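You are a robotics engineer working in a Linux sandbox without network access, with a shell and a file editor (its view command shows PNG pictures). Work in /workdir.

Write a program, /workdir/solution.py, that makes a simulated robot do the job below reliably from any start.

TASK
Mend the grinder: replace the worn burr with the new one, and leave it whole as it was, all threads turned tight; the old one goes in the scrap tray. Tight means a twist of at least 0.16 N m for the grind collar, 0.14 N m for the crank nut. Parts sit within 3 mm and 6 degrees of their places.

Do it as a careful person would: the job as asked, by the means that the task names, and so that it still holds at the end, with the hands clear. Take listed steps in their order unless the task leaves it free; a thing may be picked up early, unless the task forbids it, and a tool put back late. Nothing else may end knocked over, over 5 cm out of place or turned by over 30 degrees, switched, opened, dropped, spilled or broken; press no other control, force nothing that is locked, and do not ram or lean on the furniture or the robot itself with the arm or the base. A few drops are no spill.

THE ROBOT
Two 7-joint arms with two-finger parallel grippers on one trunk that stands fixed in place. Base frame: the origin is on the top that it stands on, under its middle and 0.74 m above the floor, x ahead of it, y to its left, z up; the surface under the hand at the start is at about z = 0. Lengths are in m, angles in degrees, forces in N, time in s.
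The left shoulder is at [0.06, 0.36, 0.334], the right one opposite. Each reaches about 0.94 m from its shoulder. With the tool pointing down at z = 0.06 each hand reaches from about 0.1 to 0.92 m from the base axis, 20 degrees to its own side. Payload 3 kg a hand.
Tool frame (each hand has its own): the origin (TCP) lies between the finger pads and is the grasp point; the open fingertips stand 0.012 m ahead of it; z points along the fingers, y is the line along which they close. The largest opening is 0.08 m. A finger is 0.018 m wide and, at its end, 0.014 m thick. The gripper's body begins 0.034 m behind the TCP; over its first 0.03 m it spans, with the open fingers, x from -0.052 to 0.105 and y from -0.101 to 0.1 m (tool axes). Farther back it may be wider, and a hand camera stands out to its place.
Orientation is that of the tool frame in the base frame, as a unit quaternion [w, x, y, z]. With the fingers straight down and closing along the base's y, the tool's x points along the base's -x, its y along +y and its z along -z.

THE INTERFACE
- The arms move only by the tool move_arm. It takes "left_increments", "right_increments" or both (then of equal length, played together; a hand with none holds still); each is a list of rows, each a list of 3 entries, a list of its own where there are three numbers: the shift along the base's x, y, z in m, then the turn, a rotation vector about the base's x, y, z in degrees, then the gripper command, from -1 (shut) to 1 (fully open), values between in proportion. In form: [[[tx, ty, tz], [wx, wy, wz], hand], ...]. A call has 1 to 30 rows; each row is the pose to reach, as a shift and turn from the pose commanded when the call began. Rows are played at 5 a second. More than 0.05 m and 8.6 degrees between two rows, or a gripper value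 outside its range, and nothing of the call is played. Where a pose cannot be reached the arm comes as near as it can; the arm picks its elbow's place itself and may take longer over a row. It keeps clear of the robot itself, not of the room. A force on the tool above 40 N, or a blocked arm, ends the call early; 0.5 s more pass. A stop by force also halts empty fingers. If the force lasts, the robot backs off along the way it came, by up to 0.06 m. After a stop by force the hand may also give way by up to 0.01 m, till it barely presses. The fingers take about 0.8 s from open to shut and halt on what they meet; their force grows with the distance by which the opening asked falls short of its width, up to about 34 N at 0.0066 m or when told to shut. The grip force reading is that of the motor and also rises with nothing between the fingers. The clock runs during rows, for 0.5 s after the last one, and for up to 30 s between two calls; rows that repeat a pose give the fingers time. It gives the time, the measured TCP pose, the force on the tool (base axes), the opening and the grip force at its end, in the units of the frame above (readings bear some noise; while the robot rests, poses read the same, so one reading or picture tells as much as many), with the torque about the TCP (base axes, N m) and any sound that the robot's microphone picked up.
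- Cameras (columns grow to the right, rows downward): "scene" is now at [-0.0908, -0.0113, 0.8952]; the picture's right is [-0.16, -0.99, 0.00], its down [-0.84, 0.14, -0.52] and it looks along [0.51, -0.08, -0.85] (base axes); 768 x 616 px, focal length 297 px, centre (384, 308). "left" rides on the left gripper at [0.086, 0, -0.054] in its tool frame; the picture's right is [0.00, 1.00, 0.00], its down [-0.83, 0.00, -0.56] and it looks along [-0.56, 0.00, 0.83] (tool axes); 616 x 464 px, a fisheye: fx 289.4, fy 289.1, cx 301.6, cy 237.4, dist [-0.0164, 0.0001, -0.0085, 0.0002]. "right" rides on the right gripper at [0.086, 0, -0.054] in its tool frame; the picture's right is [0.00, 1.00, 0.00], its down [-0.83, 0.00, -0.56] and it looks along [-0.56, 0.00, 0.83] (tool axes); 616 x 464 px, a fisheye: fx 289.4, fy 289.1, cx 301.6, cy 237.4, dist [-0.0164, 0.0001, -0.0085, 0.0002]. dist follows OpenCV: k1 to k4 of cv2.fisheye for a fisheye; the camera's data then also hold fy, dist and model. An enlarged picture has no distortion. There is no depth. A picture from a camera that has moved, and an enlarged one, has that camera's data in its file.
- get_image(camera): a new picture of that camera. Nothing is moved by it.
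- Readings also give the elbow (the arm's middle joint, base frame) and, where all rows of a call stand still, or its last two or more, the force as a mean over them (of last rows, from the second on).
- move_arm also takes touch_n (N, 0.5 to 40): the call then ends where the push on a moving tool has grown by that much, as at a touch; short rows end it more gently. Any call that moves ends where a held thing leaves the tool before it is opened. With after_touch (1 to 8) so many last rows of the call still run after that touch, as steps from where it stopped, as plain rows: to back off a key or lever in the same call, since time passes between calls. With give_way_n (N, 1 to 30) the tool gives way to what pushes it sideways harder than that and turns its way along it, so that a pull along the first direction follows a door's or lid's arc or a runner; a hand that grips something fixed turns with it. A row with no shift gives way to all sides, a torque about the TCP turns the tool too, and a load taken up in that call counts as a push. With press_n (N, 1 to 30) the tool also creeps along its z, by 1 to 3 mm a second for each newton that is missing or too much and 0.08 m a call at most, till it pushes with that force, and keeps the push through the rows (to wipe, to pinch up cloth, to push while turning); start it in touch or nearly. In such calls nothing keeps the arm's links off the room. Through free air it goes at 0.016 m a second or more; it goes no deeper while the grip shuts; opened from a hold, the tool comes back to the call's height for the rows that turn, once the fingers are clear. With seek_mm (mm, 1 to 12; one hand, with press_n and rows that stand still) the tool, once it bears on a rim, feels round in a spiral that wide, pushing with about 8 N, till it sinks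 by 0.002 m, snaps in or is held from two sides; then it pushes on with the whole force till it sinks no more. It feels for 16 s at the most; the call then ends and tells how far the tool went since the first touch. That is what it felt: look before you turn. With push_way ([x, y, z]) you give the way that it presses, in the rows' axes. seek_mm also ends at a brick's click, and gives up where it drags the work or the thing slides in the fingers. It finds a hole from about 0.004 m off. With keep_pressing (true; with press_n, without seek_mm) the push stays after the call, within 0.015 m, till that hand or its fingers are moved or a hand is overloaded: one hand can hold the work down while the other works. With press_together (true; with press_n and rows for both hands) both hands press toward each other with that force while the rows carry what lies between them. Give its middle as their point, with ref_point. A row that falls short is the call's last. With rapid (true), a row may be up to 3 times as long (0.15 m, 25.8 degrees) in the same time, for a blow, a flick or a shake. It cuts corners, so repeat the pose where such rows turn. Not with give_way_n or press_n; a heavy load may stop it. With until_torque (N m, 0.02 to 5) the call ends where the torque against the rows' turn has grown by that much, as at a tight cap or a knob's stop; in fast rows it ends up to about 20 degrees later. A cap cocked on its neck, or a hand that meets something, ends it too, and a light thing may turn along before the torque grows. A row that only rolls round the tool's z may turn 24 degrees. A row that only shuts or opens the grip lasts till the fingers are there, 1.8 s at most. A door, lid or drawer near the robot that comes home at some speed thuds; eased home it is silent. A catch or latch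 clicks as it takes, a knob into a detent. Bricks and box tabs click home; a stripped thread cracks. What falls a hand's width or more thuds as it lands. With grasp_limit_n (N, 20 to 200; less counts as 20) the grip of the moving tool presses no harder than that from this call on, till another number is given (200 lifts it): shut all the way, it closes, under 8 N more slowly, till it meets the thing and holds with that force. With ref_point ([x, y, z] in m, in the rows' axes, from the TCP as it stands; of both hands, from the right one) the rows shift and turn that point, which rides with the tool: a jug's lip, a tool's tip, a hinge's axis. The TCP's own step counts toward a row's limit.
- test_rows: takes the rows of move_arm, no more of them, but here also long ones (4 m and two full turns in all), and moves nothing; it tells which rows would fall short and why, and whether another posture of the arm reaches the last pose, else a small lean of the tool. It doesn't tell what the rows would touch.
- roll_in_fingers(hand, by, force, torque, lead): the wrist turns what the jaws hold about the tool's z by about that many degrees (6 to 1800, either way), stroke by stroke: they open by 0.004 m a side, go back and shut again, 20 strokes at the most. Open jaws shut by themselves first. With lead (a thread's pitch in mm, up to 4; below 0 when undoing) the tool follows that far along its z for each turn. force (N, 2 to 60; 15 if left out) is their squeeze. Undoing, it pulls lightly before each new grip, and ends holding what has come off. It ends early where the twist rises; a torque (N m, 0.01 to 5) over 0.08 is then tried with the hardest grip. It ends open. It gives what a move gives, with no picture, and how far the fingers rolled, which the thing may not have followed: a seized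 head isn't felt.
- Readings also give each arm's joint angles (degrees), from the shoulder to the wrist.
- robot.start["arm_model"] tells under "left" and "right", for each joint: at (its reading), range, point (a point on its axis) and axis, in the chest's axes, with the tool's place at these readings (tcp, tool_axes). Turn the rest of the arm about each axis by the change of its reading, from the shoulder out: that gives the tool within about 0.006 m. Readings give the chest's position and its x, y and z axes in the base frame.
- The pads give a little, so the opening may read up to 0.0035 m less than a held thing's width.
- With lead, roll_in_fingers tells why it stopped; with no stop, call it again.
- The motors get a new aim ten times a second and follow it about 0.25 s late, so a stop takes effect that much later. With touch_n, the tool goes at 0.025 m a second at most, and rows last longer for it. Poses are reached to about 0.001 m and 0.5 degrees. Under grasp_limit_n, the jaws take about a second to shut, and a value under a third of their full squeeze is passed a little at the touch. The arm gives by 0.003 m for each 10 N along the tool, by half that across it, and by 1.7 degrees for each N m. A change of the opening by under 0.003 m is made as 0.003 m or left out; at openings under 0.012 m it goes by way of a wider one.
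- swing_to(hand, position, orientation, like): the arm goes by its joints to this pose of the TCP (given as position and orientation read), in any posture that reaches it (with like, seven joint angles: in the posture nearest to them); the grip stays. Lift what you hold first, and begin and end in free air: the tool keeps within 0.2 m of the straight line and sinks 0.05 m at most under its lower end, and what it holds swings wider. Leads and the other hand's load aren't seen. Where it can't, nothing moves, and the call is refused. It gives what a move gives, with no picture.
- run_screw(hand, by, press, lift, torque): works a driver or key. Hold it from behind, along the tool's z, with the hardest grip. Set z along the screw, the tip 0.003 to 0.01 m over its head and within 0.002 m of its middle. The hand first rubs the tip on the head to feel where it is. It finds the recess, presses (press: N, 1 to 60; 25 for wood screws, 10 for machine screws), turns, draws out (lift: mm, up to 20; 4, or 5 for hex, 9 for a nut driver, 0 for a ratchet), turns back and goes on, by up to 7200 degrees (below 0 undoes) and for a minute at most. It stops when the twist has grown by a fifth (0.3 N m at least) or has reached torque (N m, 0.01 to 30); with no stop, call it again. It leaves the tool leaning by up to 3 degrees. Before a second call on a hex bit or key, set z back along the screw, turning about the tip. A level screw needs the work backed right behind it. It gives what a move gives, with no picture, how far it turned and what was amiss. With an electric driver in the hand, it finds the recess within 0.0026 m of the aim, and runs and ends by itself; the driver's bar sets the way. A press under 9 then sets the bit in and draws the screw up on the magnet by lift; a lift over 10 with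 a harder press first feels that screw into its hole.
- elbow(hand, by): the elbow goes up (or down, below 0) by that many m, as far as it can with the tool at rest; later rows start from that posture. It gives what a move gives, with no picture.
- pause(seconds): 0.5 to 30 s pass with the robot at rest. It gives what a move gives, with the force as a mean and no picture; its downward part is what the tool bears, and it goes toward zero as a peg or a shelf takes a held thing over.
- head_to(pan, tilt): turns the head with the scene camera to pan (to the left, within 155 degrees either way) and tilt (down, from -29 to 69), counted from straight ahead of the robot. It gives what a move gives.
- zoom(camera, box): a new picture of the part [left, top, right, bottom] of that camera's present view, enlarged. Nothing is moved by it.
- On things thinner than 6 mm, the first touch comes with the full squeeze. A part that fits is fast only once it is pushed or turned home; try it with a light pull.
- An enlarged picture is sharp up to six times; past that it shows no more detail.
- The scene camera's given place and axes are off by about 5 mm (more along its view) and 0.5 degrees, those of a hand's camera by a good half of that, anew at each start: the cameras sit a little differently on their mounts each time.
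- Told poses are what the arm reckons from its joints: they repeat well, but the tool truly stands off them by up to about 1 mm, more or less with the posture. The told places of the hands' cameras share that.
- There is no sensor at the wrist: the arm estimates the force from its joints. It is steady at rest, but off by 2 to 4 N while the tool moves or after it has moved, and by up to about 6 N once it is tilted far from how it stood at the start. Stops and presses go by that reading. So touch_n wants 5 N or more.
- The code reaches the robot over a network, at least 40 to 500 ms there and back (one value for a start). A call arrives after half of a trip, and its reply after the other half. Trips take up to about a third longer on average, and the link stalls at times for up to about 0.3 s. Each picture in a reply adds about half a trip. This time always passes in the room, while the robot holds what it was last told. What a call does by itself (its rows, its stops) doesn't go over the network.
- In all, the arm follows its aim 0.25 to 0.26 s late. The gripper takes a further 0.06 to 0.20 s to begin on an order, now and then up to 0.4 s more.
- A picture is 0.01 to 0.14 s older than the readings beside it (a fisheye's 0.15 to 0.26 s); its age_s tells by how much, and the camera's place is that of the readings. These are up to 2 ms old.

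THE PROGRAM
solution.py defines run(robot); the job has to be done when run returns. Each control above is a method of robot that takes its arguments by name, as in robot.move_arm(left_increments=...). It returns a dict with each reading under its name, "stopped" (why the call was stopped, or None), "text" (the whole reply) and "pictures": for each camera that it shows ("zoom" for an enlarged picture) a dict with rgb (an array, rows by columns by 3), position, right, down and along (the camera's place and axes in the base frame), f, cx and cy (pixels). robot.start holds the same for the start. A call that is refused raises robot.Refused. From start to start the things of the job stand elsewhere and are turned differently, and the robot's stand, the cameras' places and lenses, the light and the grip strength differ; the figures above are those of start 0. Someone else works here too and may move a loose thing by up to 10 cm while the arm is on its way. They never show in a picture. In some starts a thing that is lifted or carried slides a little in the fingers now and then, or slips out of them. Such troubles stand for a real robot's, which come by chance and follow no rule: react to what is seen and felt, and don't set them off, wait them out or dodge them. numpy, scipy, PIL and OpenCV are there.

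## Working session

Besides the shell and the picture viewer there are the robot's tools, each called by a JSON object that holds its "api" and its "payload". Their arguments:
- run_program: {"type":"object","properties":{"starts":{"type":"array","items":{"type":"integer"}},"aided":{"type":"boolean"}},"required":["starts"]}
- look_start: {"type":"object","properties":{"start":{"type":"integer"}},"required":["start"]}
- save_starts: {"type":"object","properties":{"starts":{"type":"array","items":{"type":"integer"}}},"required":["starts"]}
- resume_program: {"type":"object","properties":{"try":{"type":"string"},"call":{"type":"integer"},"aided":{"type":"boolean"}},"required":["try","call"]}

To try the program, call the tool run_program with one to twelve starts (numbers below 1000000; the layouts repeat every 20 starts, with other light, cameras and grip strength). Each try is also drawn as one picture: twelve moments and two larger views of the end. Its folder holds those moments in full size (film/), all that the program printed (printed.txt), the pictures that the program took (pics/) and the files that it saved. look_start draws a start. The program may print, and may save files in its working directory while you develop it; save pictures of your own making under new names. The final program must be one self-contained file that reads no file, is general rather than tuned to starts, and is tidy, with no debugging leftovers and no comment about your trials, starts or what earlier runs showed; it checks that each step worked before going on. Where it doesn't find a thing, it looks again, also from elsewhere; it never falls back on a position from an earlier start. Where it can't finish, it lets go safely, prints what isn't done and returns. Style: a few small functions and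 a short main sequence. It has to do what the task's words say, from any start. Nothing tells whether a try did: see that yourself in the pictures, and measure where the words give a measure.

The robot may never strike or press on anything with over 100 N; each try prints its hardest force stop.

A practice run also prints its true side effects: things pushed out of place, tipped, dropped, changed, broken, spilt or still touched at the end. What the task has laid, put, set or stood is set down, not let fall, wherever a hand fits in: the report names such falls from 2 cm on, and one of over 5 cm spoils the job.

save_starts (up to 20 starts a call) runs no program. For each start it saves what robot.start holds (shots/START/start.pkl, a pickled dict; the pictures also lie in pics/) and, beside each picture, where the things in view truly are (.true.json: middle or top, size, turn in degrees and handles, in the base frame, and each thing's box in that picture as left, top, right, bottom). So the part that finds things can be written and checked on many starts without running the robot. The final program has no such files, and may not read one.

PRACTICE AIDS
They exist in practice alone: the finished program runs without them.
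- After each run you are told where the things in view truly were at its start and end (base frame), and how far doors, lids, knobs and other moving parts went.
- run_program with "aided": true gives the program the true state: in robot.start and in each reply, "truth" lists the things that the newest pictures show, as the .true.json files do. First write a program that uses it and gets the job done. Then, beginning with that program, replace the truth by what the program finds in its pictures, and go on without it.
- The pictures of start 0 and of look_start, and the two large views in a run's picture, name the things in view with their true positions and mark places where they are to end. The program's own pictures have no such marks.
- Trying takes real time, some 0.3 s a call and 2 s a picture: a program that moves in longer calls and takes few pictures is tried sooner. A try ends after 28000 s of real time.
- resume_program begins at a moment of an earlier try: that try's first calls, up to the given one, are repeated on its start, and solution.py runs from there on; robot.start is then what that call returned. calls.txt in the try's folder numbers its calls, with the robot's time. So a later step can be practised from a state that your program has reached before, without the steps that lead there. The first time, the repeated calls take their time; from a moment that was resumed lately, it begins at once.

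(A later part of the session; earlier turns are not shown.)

View /tmp/m0.png

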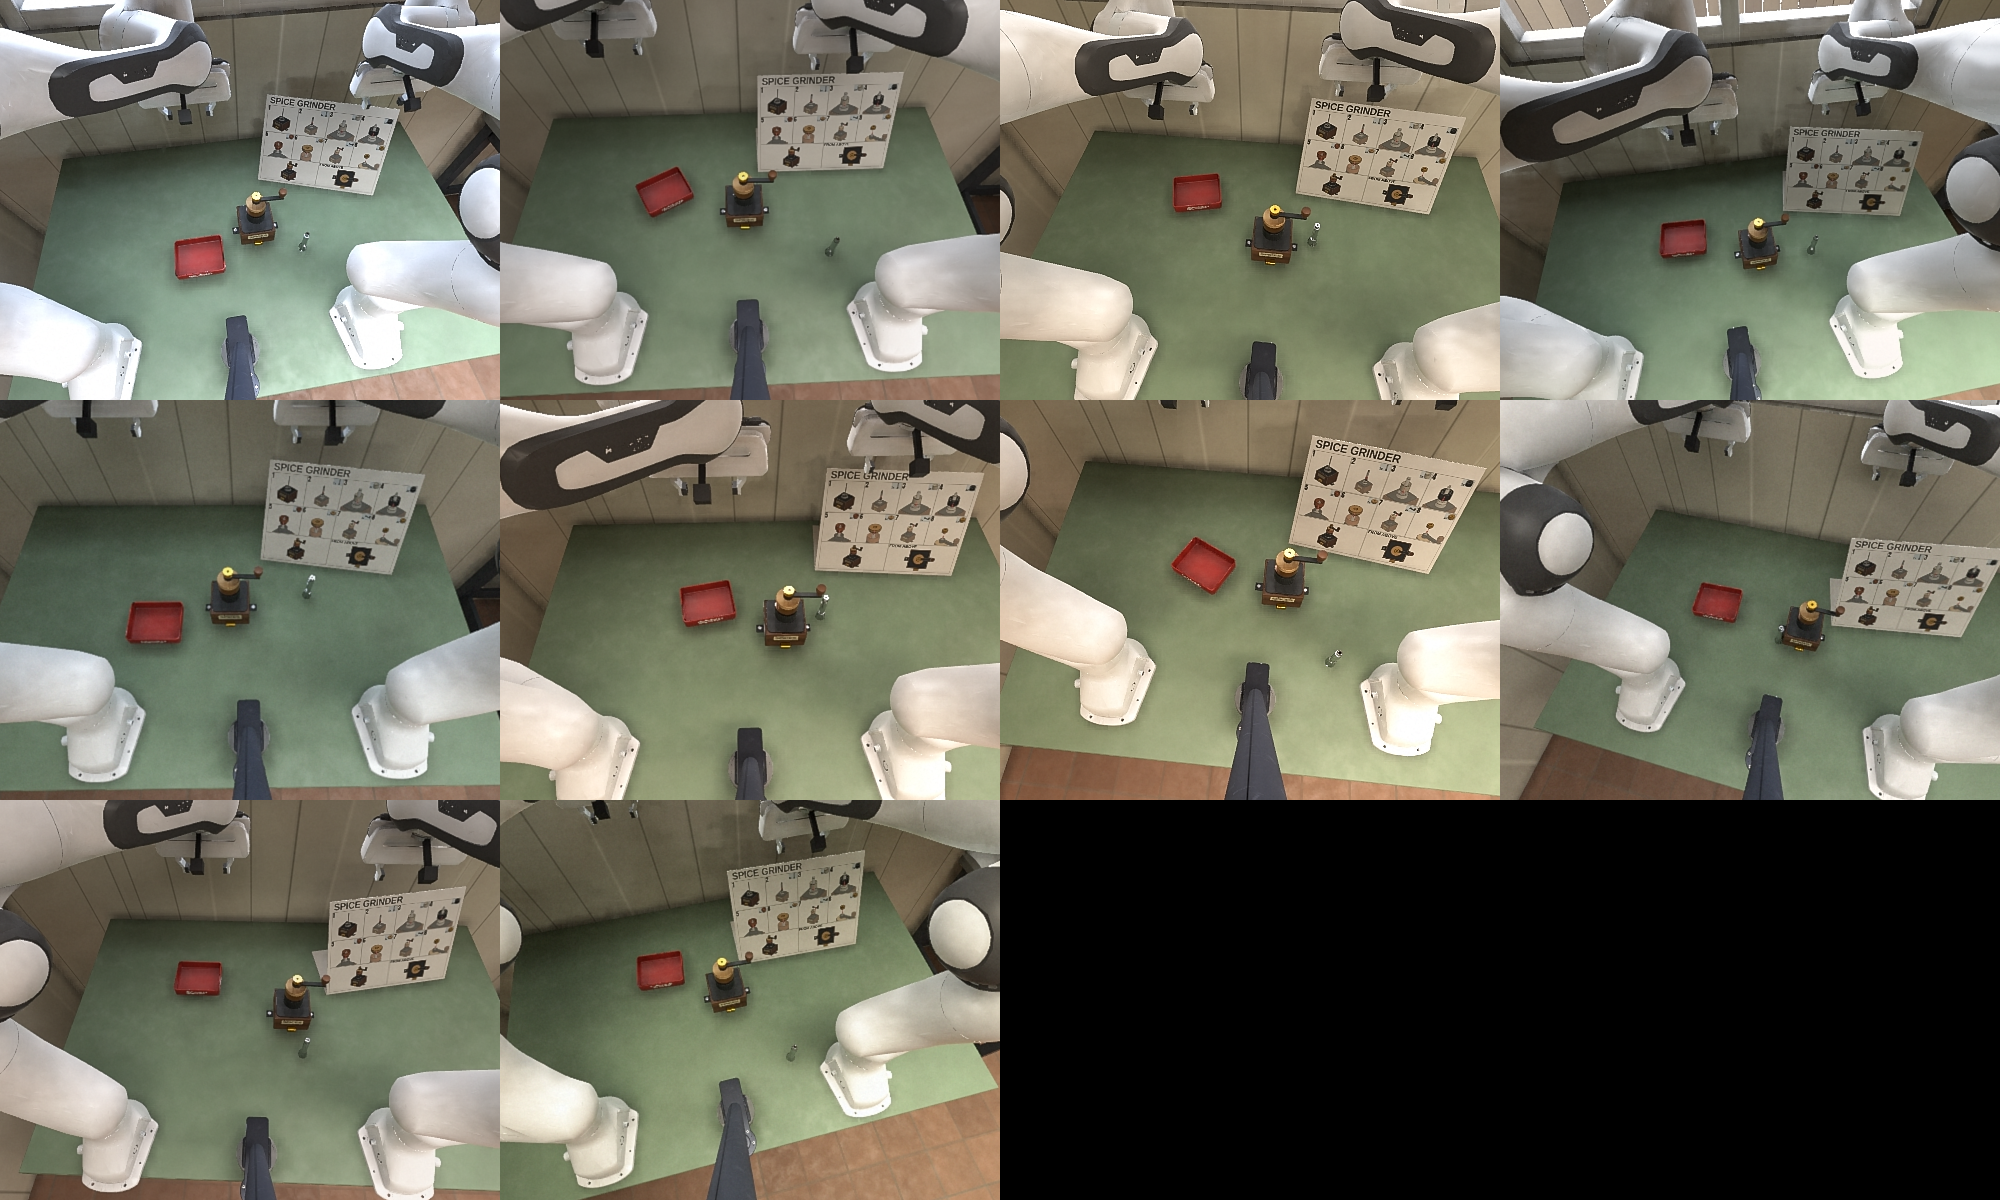

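View /tmp/m1.png

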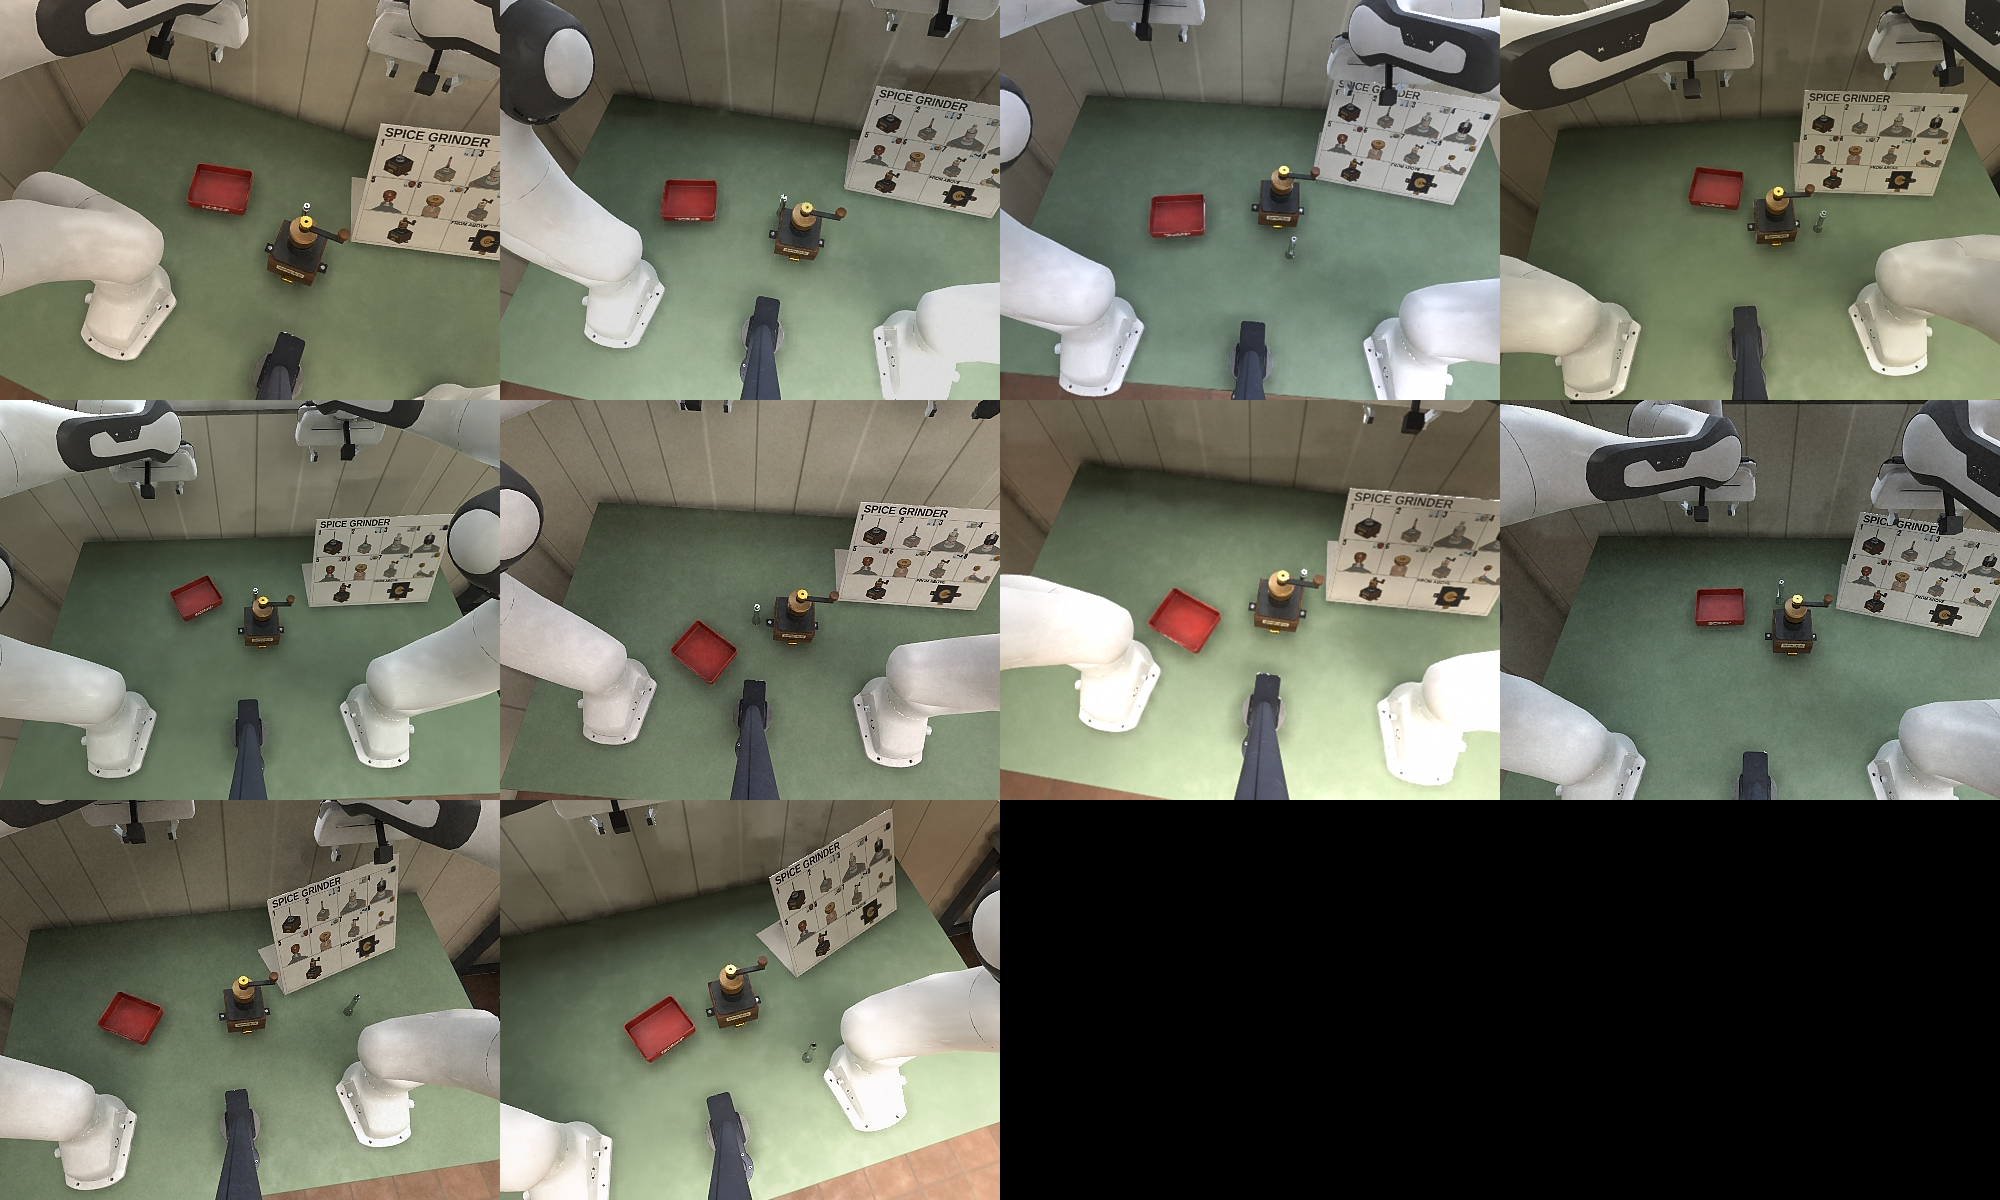

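```bash
mkdir -p /workdir/dev && cd /workdir && cat > dev/base.py <<'EOF'
import numpy as np, cv2, pickle
from scipy.spatial.transform import Rotation as Rot

def quat_R(q):
    return Rot.from_quat([q[1], q[2], q[3], q[0]])

def down(yaw=0.0, pitch=0.0):
    """tool down; yaw about base z; pitch about the (yawed) y axis"""
    return Rot.from_euler('z', yaw, degrees=True) * Rot.from_euler('y', 180 + pitch, degrees=True)

class Arm:
    def __init__(s, robot, side):
        s.robot, s.side = robot, side
        s.last = robot.start
        s.p = np.array(robot.start[side + '_position'], float)
        s.R = quat_R(robot.start[side + '_orientation'])
        s.g = 1.0
    def go(s, p=None, R=None, g=None, step=0.04, rstep=8.0, hold=0, **kw):
        p = s.p.copy() if p is None else np.array(p, float)
        R = s.R if R is None else R
        g = s.g if g is None else g
        while True:
            d = p - s.p
            w = (R * s.R.inv()).as_rotvec(degrees=True)
            n = int(max(1, np.ceil(np.linalg.norm(d) / step), np.ceil(np.linalg.norm(w) / rstep)))
            m = min(n, 30 - hold)
            rows = [[list(d * k / n), list(w * k / n), g] for k in range(1, m + 1)]
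            rows += [rows[-1]] * hold
            r = s.robot.move_arm(**{s.side + '_increments': rows}, **kw)
            s.last, s.g = r, g
            if r['stopped']:
                s.p = np.array(r[s.side + '_position'], float); s.R = quat_R(r[s.side + '_orientation'])
                return r
            s.p = s.p + d * m / n
            s.R = Rot.from_rotvec(w * m / n, degrees=True) * s.R
            if m == n:
                return r
def truth(robot):
    return {t['name']: t for t in robot.start['truth']}
EOF
cat > dev/e1.py <<'EOF'
def run(robot):
    print(robot.start.keys()); print(robot.start['truth'])
    R = Arm(robot, 'right'); L = Arm(robot, 'left')
    r = robot.zoom(camera='scene', box=[385, 165, 545, 285]); print(r['text']); print({k:v for k,v in r['pictures']['zoom'].items() if k!='rgb'}, r['pictures']['zoom']['rgb'].shape)
    r = robot.zoom(camera='scene', box=[330, 250, 440, 350])
    r = R.go([0.45, -0.26, 0.25], down(0, -10)); print(r['text'], r['pictures'].keys())
    r = robot.get_image(camera='right'); print(r['text'])
    for box in ([100,30,310,190],[300,30,510,190],[100,170,310,330],[300,170,510,330]):
        r = robot.zoom(camera='right', box=box)
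    print({k:v for k,v in r['pictures']['zoom'].items() if k!='rgb'}, r['pictures']['zoom']['rgb'].shape)
EOF
cat dev/base.py dev/e1.py > solution.py
```

```text
(no output)
```

{"api": "run_program", "payload": {"starts": [1], "aided": true}}

```text
start 1: the program ran to its end; ended at 3 s after 8 calls; force stops 0; side effects: none; picture: runs/002_start1/film.png
truly, at the start (base frame, m): new burr middle [0.223, -0.244, 0.052], turned 174.0 degrees; hopper cover middle [0.37, 0.0, 0.155], turned -90.0 degrees; grinder crank middle [0.37, -0.038, 0.188], turned -90.0 degrees; grind collar middle [0.37, 0.0, 0.101], turned -90.0 degrees; copper hopper middle [0.37, 0.0, 0.131], turned -90.0 degrees; crank nut middle [0.37, 0.0, 0.189], turned -90.0 degrees; mill scrap top [0.441, 0.25, 0.004], turned -62.0 degrees; leaflet middle [0.609, -0.261, 0.133], turned -90.0 degrees; scrap tray middle [0.441, 0.25, 0.018], turned -62.0 degrees
truly, at the end (base frame, m): new burr middle [0.223, -0.244, 0.052], turned 174.0 degrees; hopper cover middle [0.37, 0.0, 0.155], turned -90.0 degrees; grinder crank middle [0.37, -0.038, 0.188], turned -90.0 degrees; grind collar middle [0.37, 0.0, 0.101], turned -90.0 degrees; copper hopper middle [0.37, 0.0, 0.131], turned -90.0 degrees; crank nut middle [0.37, 0.0, 0.189], turned -90.0 degrees; mill scrap top [0.441, 0.25, 0.004], turned -62.0 degrees; leaflet middle [0.609, -0.261, 0.133], turned -90.0 degrees; scrap tray middle [0.441, 0.25, 0.018], turned -62.0 degrees
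4.0, 'tilt': 0, 'foot_top_z': [0.0, 0.104]}, {'name': 'hopper cover', 'centre': [0.37, 0.0, 0.155], 'size': [0.058, 0.057, 0.019], 'yaw': -90.0, 'tilt': 0, 'foot_top_z': [0.145, 0.164]}, {'name': 'grinder crank', 'centre': [0.37, -0.038, 0.188], 'size': [0.099, 0.024, 0.044], 'yaw': -90.0, 'tilt': 3, 'foot_top_z': [0.164, 0.213]}, {'name': 'grind collar', 'centre': [0.37, 0.0, 0.101], 'size': [0.058, 0.058, 0.034], 'yaw': -90.0, 'tilt': 0, 'foot_top_z': [0.084, 0.118]}, {'name': 'copper hopper', 'centre': [0.37, 0.0, 0.131], 'size': [0.058, 0.058, 0.042], 'yaw': -90.0, 'tilt': 0, 'foot_top_z': [0.11, 0.152]}, {'name': 'crank nut', 'centre': [0.37, 0.0, 0.189], 'size': [0.025, 0.024, 0.016], 'yaw': -90.0, 'tilt': 0, 'foot_top_z': [0.181, 0.197]}, {'name': 'mill scrap', 'top': [0.441, 0.25, 0.004], 'size': [0.144, 0.114], 'yaw': -62.0}, {'name': 'leaflet', 'centre': [0.609, -0.261, 0.133], 'size': [0.42, 0.193, 0.265], 'yaw': -90.0, 'tilt': 0, 'foot_top_z': [0.0, 0.265]}, {'name': 'scrap tray', 'centre': [0.441, 0.25, 0.018], 'size': [0.15, 0.12, 0.035], 'yaw': -62.0, 'tilt': 0, 'foot_top_z': [0.0, 0.035]}]
4.80 times; it has an f, cx and cy of its own
{'position': array([-0.0943, -0.0032,  0.891 ]), 'right': array([-0.0482, -0.9988,  0.    ]), 'down': array([-0.883 ,  0.0426, -0.4674]), 'along': array([ 0.4668, -0.0225, -0.8841]), 'f': 1536.0, 'cx': -4.8, 'cy': 706.4, 'age_s': 0.022} (616, 768, 3)
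time: 2.0
left_position: [0.5564, 0.2704, 0.4356]
left_orientation: [-0.001, 0.0, 1.0, 0.0]
left_force: [-0.1, 0.0, 0.0]
left_torque: [0.02, -0.03, -0.02]
left_finger_gap: 0.0801
left_finger_force: 0.1
left_joint angles: [4.9, -10.4, 4.9, 115.0, 0.9, 75.4, 9.5]
left_elbow: [0.0831, 0.3509, 0.66]
right_position: [0.4499, -0.2603, 0.2499]
right_orientation: [0.086, 0.001, 0.996, 0.001]
right_force: [0.2, -1.8, -0.6]
right_torque: [0.09, 0.07, 0.25]
right_finger_gap: 0.0801
right_finger_force: 0.1
right_joint angles: [5.9, -22.9, 9.7, 158.4, 2.2, 34.6, 13.6]
right_elbow: [0.011, -0.3509, 0.657]
right joints allow a turn about the tool's z of: [140.0, -270.0]
chest position: [0.0002, -0.0001, 0.334]
chest axes: [[1.0, -0.0001, 0.0], [0.0001, 1.0, 0.0], [0.0, 0.0, 1.0]]
head pan, tilt: [-2.8, 62.1] dict_keys([])
taken
{'position': array([ 0.3546, -0.2599,  0.2889]), 'right': array([0.0014, 1.    , 0.0023]), 'down': array([ 0.7203, -0.0025,  0.6937]), 'along': array([ 6.937e-01,  6.000e-04, -7.203e-01]), 'f': 653.2, 'cx': 3.5, 'cy': 268.4, 'age_s': 0.208} (616, 616, 3)
```

```bash
cd /workdir && ls -R runs/002_start1 | head -50; cat runs/002_start1/calls.txt
```

```text
runs/002_start1:
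calls.txt
film
film.png
pics
printed.txt
solution.py

runs/002_start1/film:
00_0s.png
01_0s.png
02_0s.png
03_0s.png
04_0s.png
05_0s.png
06_3s.png
07_3s.png
08_3s.png
09_3s.png
10_3s.png
11_3s.png

runs/002_start1/pics:
000_left.json
000_left.png
000_right.json
000_right.png
000_scene.json
000_scene.png
001_zoom.json
001_zoom.png
002_zoom.json
002_zoom.png
004_right.json
004_right.png
005_zoom.json
005_zoom.png
006_zoom.json
006_zoom.png
007_zoom.json
007_zoom.png
008_zoom.json
008_zoom.png
1 0.1 s zoom
2 0.3 s zoom
3 2.0 s move_arm
4 2.2 s get_image
5 2.4 s zoom
6 2.6 s zoom
7 2.8 s zoom
8 3.0 s zoom
```

View /workdir/runs/002_start1/pics/001_zoom.png

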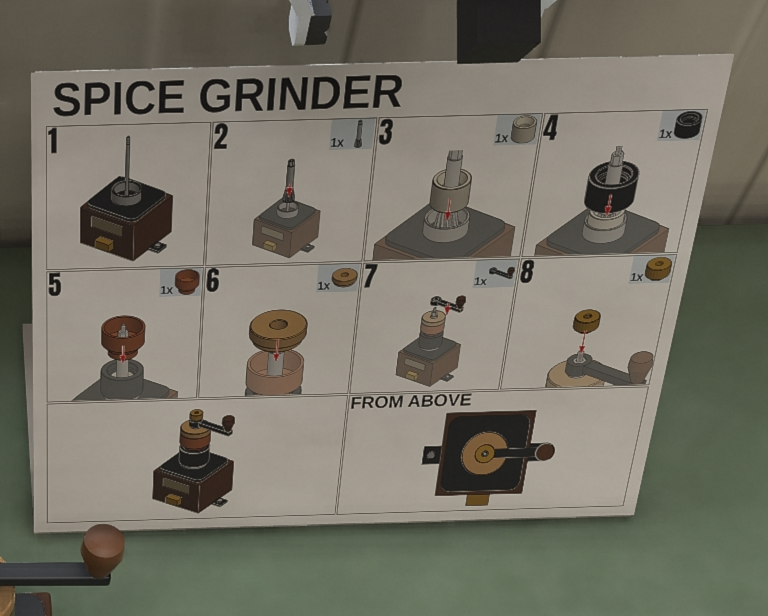

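View /workdir/runs/002_start1/pics/002_zoom.png

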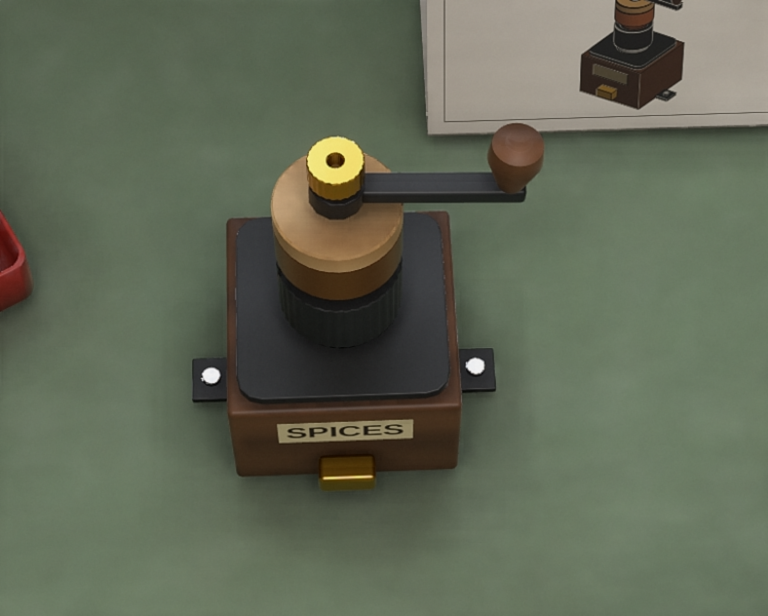

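View /workdir/runs/002_start1/pics/004_right.png

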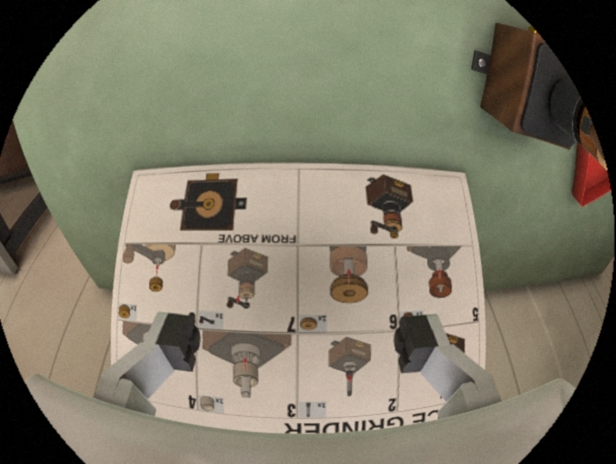

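```bash
cd /workdir && cat > dev/e1.py <<'EOF'
def proj(pic, P):
    d = np.array(P) - pic['position']
    x, y, z = d @ pic['right'], d @ pic['down'], d @ pic['along']
    if pic.get('model') == 'fisheye':
        r = np.hypot(x, y); th = np.arctan2(r, z); k = pic['dist']
        t = th * (1 + k[0]*th**2 + k[1]*th**4 + k[2]*th**6 + k[3]*th**8)
        return pic['cx'] + pic['f']*t*x/r, pic['cy'] + pic['fy']*t*y/r
    return pic['cx'] + pic['f']*x/z, pic['cy'] + pic['f']*y/z
def zoom_at(robot, cam, P, half):
    pic = robot.get_image(camera=cam)['pictures'][cam]
    u, v = proj(pic, P)
    h, w = pic['rgb'].shape[:2]
    u = min(max(u, half), w - half); v = min(max(v, half), h - half)
    return robot.zoom(camera=cam, box=[int(u-half), int(v-half), int(u+half), int(v+half)])
def run(robot):
    T = truth(robot)
    R = Arm(robot, 'right'); L = Arm(robot, 'left')
    r = R.go([0.45, -0.26, 0.25], down(0, -10))
    for box in ([100,160,310,370],[290,160,500,370],[190,310,310,430],[290,310,410,430],[190,230,310,350],[290,230,410,350], [100,230,220,350], [370,230,490,350]):
        r = robot.zoom(camera='right', box=box)
    b = np.array(T['new burr']['centre'])
    R.go([0.3, -0.244, 0.25], down(0))
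    R.go(b + [0.0, 0, 0.075], down(0))
    zoom_at(robot, 'right', b, 110)
    zoom_at(robot, 'right', b + [0,0,0.045], 55)
    zoom_at(robot, 'right', b - [0,0,0.035], 55)
    R.go(b + [0.075, 0, 0.13], down(0))
    zoom_at(robot, 'right', b + [0,0,0.045], 55)
    R.go([0.3, -0.244, 0.25], down(0))
    R.go([0.3, -0.244, 0.25], down(90, -30))
    R.go([0.37, -0.15, 0.17], down(90, -40))
    R.go([0.37, -0.15, 0.17], down(90, -40))
    zoom_at(robot, 'right', [0.37, 0, 0.14], 120)
EOF
cat dev/base.py dev/e1.py > solution.py
```

```text
(no output)
```

{"api": "run_program", "payload": {"starts": [1], "aided": true}}

```text
start 1: the program ran to its end; ended at 16 s after 26 calls; force stops 0; side effects: none; picture: runs/003_start1/film.png
truly, at the start (base frame, m): new burr middle [0.223, -0.244, 0.052], turned 174.0 degrees; hopper cover middle [0.37, 0.0, 0.155], turned -90.0 degrees; grinder crank middle [0.37, -0.038, 0.188], turned -90.0 degrees; grind collar middle [0.37, 0.0, 0.101], turned -90.0 degrees; copper hopper middle [0.37, 0.0, 0.131], turned -90.0 degrees; crank nut middle [0.37, 0.0, 0.189], turned -90.0 degrees; mill scrap top [0.441, 0.25, 0.004], turned -62.0 degrees; leaflet middle [0.609, -0.261, 0.133], turned -90.0 degrees; scrap tray middle [0.441, 0.25, 0.018], turned -62.0 degrees
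truly, at the end (base frame, m): new burr middle [0.223, -0.244, 0.052], turned 174.0 degrees; hopper cover middle [0.37, 0.0, 0.155], turned -90.0 degrees; grinder crank middle [0.37, -0.038, 0.188], turned -90.0 degrees; grind collar middle [0.37, 0.0, 0.101], turned -90.0 degrees; copper hopper middle [0.37, 0.0, 0.131], turned -90.0 degrees; crank nut middle [0.37, 0.0, 0.189], turned -90.0 degrees; mill scrap top [0.441, 0.25, 0.004], turned -62.0 degrees; leaflet middle [0.609, -0.261, 0.133], turned -90.0 degrees; scrap tray middle [0.441, 0.25, 0.018], turned -62.0 degrees
```

```bash
cd /workdir && cat > dev/mont.py <<'EOF'
import sys
from PIL import Image, ImageDraw
# usage: mont.py out cols size files...
out, cols, size = sys.argv[1], int(sys.argv[2]), int(sys.argv[3])
fs = sys.argv[4:]
rows = (len(fs) + cols - 1) // cols
ims = [Image.open(f).convert('RGB') for f in fs]
hh = max(int(size * im.height / im.width) for im in ims)
W = Image.new('RGB', (cols * size, rows * hh))
for i, (f, im) in enumerate(zip(fs, ims)):
    im = im.resize((size, int(size * im.height / im.width)), Image.LANCZOS)
    ImageDraw.Draw(im).text((3, 3), '/'.join(f.split('/')[-3::2]), fill=(255, 255, 0))
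    W.paste(im, ((i % cols) * size, (i // cols) * hh))
W.save(out)
EOF
ls runs/003_start1/pics | grep png | tr '\n' ' '; cd runs/003_start1/pics; python3 -c "
from PIL import Image
W=Image.new('RGB',(1800,1200))
for i,n in enumerate(['005','004','009','007','006','008']):
    W.paste(Image.open(n+'_zoom.png').rotate(180).resize((600,600)),((i%3)*600,(i//3)*600))
W.save('/tmp/a.png')
"; python3 /workdir/dev/mont.py /tmp/b.png 3 616 01[0-9]_zoom.png 02*_zoom.png
```

```text
000_left.png 000_right.png 000_scene.png 002_zoom.png 003_zoom.png 004_zoom.png 005_zoom.png 006_zoom.png 007_zoom.png 008_zoom.png 009_zoom.png 013_right.png 014_zoom.png 015_right.png 016_zoom.png 017_right.png 018_zoom.png 020_right.png 021_zoom.png 027_right.png 028_zoom.png 
```

View /tmp/a.png

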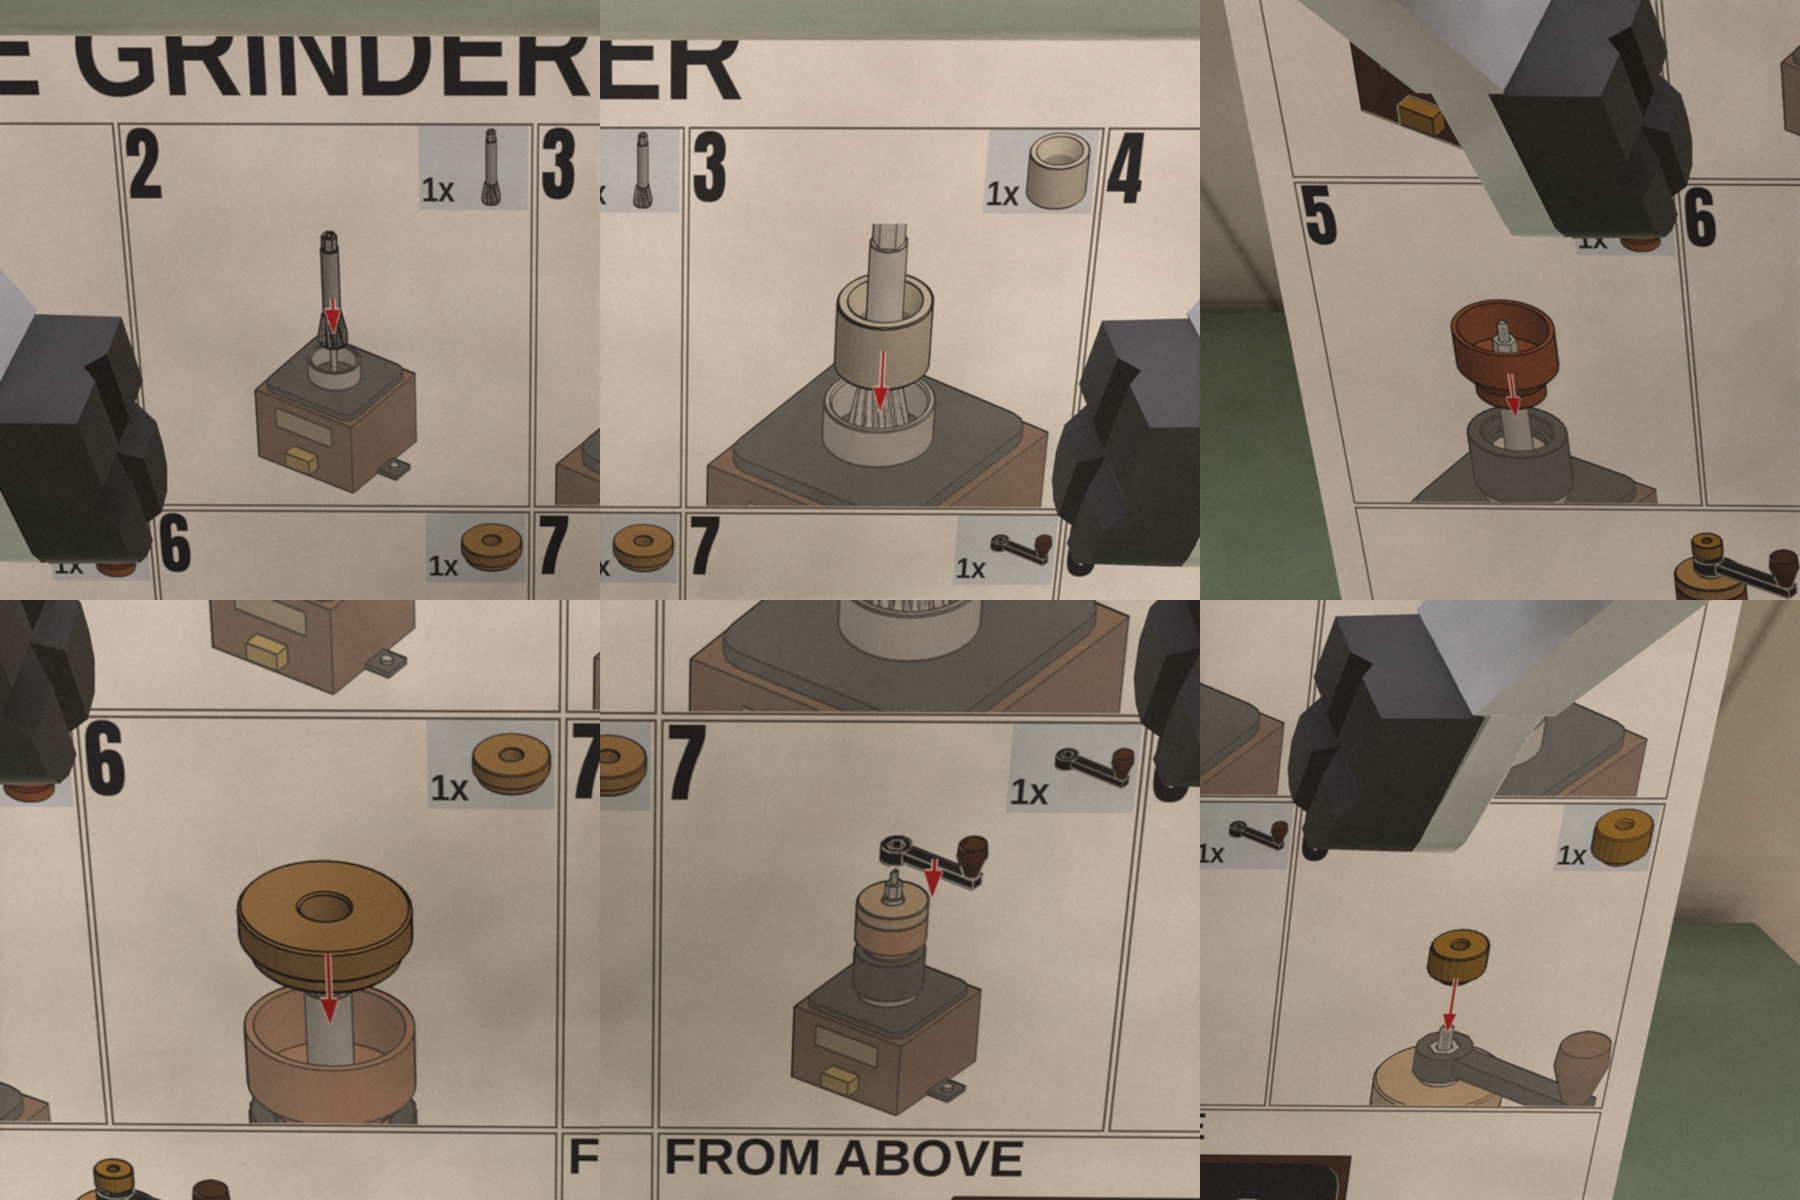

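View /tmp/b.png

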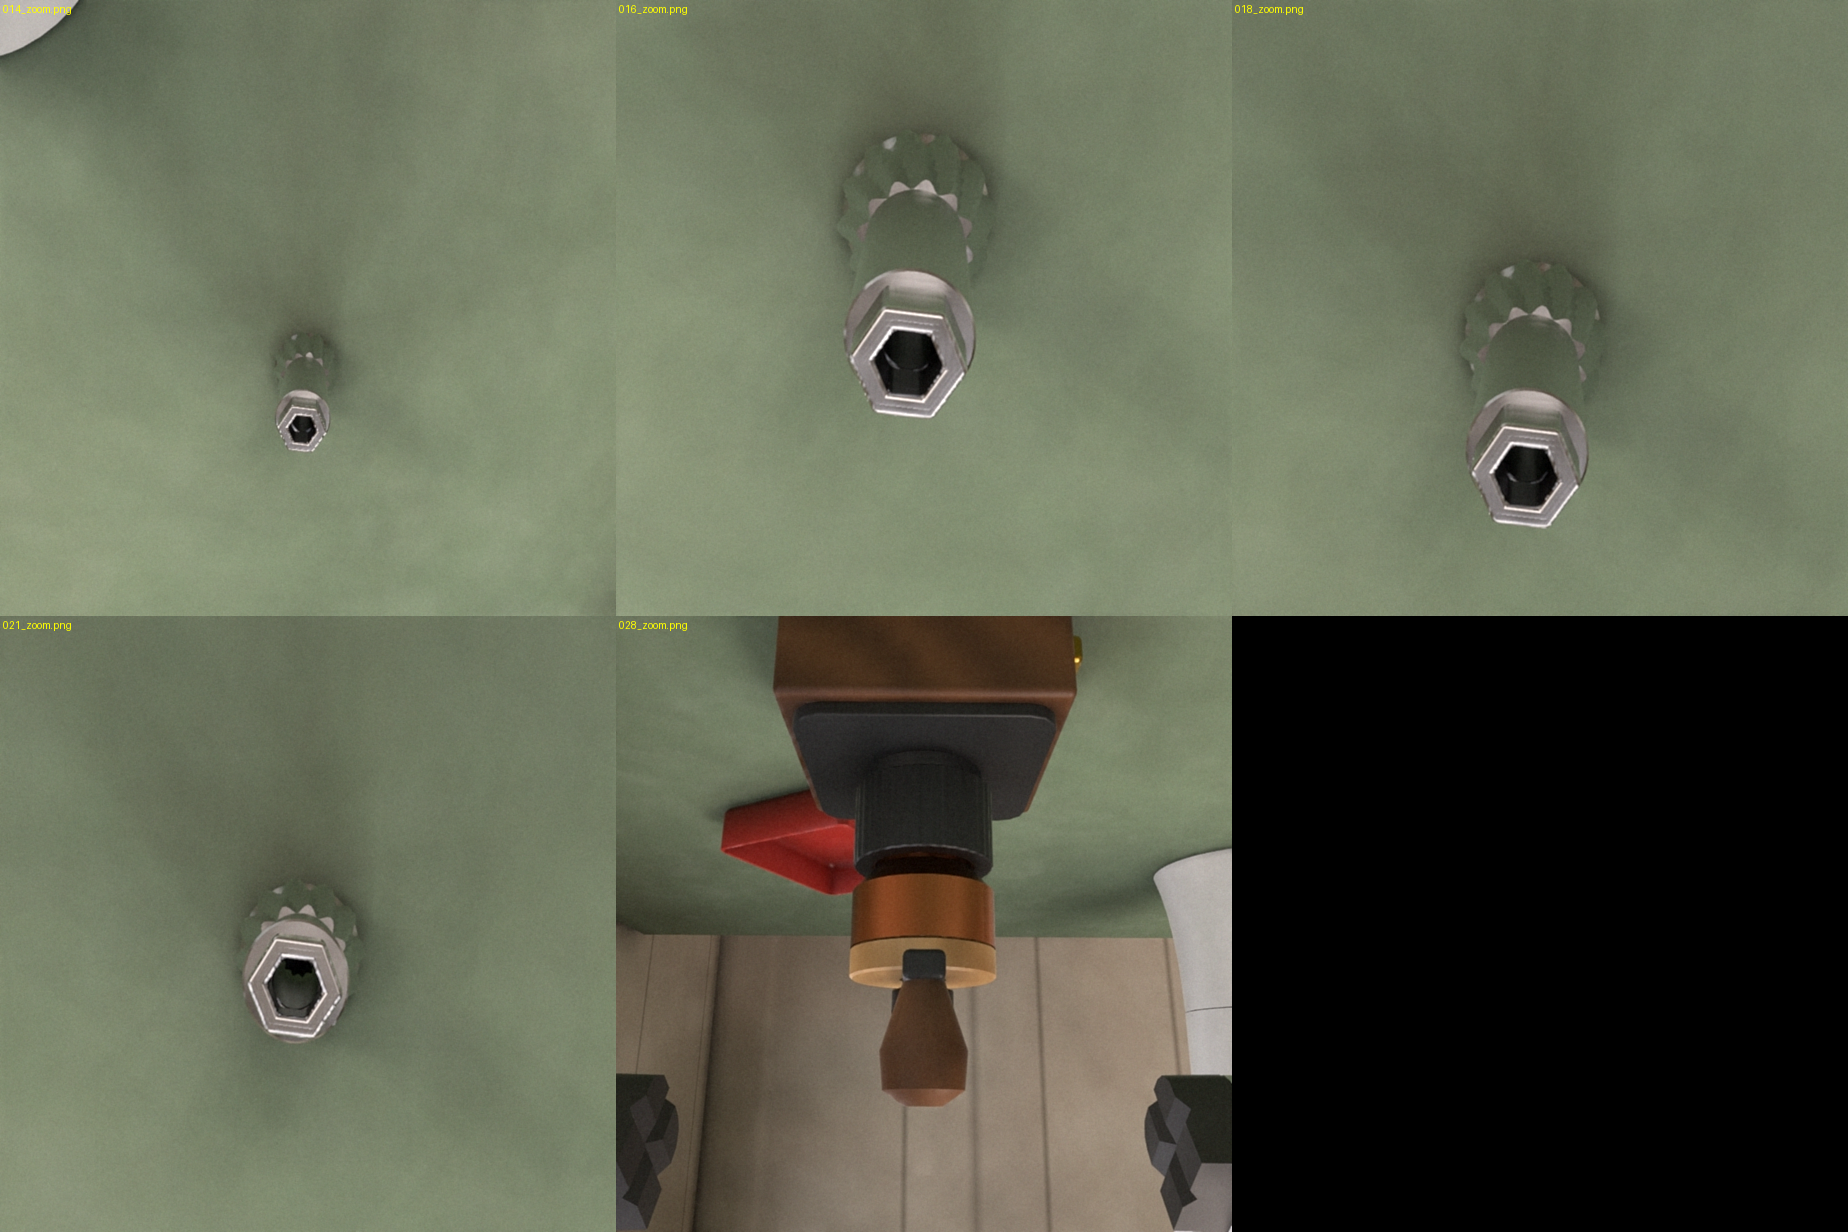

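```bash
cd /workdir && cat >> dev/base.py <<'EOF'
def proj(pic, P):
    d = np.array(P) - pic['position']
    x, y, z = d @ pic['right'], d @ pic['down'], d @ pic['along']
    if pic.get('model') == 'fisheye':
        r = np.hypot(x, y); th = np.arctan2(r, z); k = pic['dist']
        t = th * (1 + k[0]*th**2 + k[1]*th**4 + k[2]*th**6 + k[3]*th**8)
        return pic['cx'] + pic['f']*t*x/r, pic['cy'] + pic['fy']*t*y/r
    return pic['cx'] + pic['f']*x/z, pic['cy'] + pic['f']*y/z
def zoom_at(robot, cam, P, half):
    pic = robot.get_image(camera=cam)['pictures'][cam]
    u, v = proj(pic, P)
    h, w = pic['rgb'].shape[:2]
    u = min(max(u, half), w - half); v = min(max(v, half), h - half)
    return robot.zoom(camera=cam, box=[int(u-half), int(v-half), int(u+half), int(v+half)])
def show(r, side, tag=''):
    keep = [l for l in r['text'].split('\n') if not l.startswith(('left', 'right', 'chest', 'head', 'time'))]
    print(tag, 't', r['time'], 'p', r[side+'_position'], 'F', r[side+'_force'], 'T', r[side+'_torque'], 'gap', r[side+'_finger_gap'], r[side+'_finger_force'], 'stop', r['stopped'], ' | '.join(keep)[:600])
EOF
cat > dev/e1.py <<'EOF'
def run(robot):
    T = truth(robot)
    R = Arm(robot, 'right'); L = Arm(robot, 'left')
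    # right camera looks along +y at the left hand
    r = R.go([0.40, -0.17, 0.36], down(90, -56)); show(r, 'right')
    r = L.go([0.40, 0.15, 0.40], down(0)); show(r, 'left')
    zoom_at(robot, 'right', [0.40, 0.15, 0.46], 110)
    r = L.go([0.40, 0.10, 0.40], down(90)); show(r, 'left')
    zoom_at(robot, 'right', [0.40, 0.10, 0.46], 130)
    r = L.go([0.40, 0.10, 0.40], down(-90), g=-0.2); show(r, 'left')
    zoom_at(robot, 'right', [0.40, 0.10, 0.46], 130)
EOF
cat dev/base.py dev/e1.py > solution.py
```

```text
(no output)
```

{"api": "run_program", "payload": {"starts": [1], "aided": true}}

```text
start 1: the program ran to its end; ended at 15 s after 10 calls; force stops 0; side effects: none; picture: runs/004_start1/film.png
truly, at the start (base frame, m): new burr middle [0.223, -0.244, 0.052], turned 174.0 degrees; hopper cover middle [0.37, 0.0, 0.155], turned -90.0 degrees; grinder crank middle [0.37, -0.038, 0.188], turned -90.0 degrees; grind collar middle [0.37, 0.0, 0.101], turned -90.0 degrees; copper hopper middle [0.37, 0.0, 0.131], turned -90.0 degrees; crank nut middle [0.37, 0.0, 0.189], turned -90.0 degrees; mill scrap top [0.441, 0.25, 0.004], turned -62.0 degrees; leaflet middle [0.609, -0.261, 0.133], turned -90.0 degrees; scrap tray middle [0.441, 0.25, 0.018], turned -62.0 degrees
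truly, at the end (base frame, m): new burr middle [0.223, -0.244, 0.052], turned 174.0 degrees; hopper cover middle [0.37, 0.0, 0.155], turned -90.0 degrees; grinder crank middle [0.37, -0.038, 0.188], turned -90.0 degrees; grind collar middle [0.37, 0.0, 0.101], turned -90.0 degrees; copper hopper middle [0.37, 0.0, 0.131], turned -90.0 degrees; crank nut middle [0.37, 0.0, 0.189], turned -90.0 degrees; mill scrap top [0.441, 0.25, 0.004], turned -62.0 degrees; leaflet middle [0.609, -0.261, 0.133], turned -90.0 degrees; scrap tray middle [0.441, 0.25, 0.018], turned -62.0 degrees
 t 3.2 p [0.3996, -0.1701, 0.3598] F [-2.8, -2.1, -1.8] T [0.36, -0.2, -0.2] gap 0.0801 0.1 stop None 
 t 5.0 p [0.3997, 0.1498, 0.3999] F [-0.3, -0.6, 0.2] T [0.22, 0.12, 0.09] gap 0.0801 0.0 stop None 
 t 8.5 p [0.4003, 0.0999, 0.3998] F [0.7, -1.3, -0.2] T [0.35, 0.09, 0.14] gap 0.0801 0.0 stop None 
 t 14.3 p [0.3998, 0.0998, 0.3996] F [-0.2, -0.7, 0.1] T [0.32, -0.05, 0.03] gap 0.0325 0.1 stop None
```

```bash
cd /workdir && d=$(ls -d runs/* | tail -1); cat $d/printed.txt; python3 dev/mont.py /tmp/b.png 3 616 $d/pics/*_zoom.png
```

```text
 t 3.2 p [0.3996, -0.1701, 0.3598] F [-2.8, -2.1, -1.8] T [0.36, -0.2, -0.2] gap 0.0801 0.1 stop None 
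 t 5.0 p [0.3997, 0.1498, 0.3999] F [-0.3, -0.6, 0.2] T [0.22, 0.12, 0.09] gap 0.0801 0.0 stop None 
 t 8.5 p [0.4003, 0.0999, 0.3998] F [0.7, -1.3, -0.2] T [0.35, 0.09, 0.14] gap 0.0801 0.0 stop None 
 t 14.3 p [0.3998, 0.0998, 0.3996] F [-0.2, -0.7, 0.1] T [0.32, -0.05, 0.03] gap 0.0325 0.1 stop None 
```

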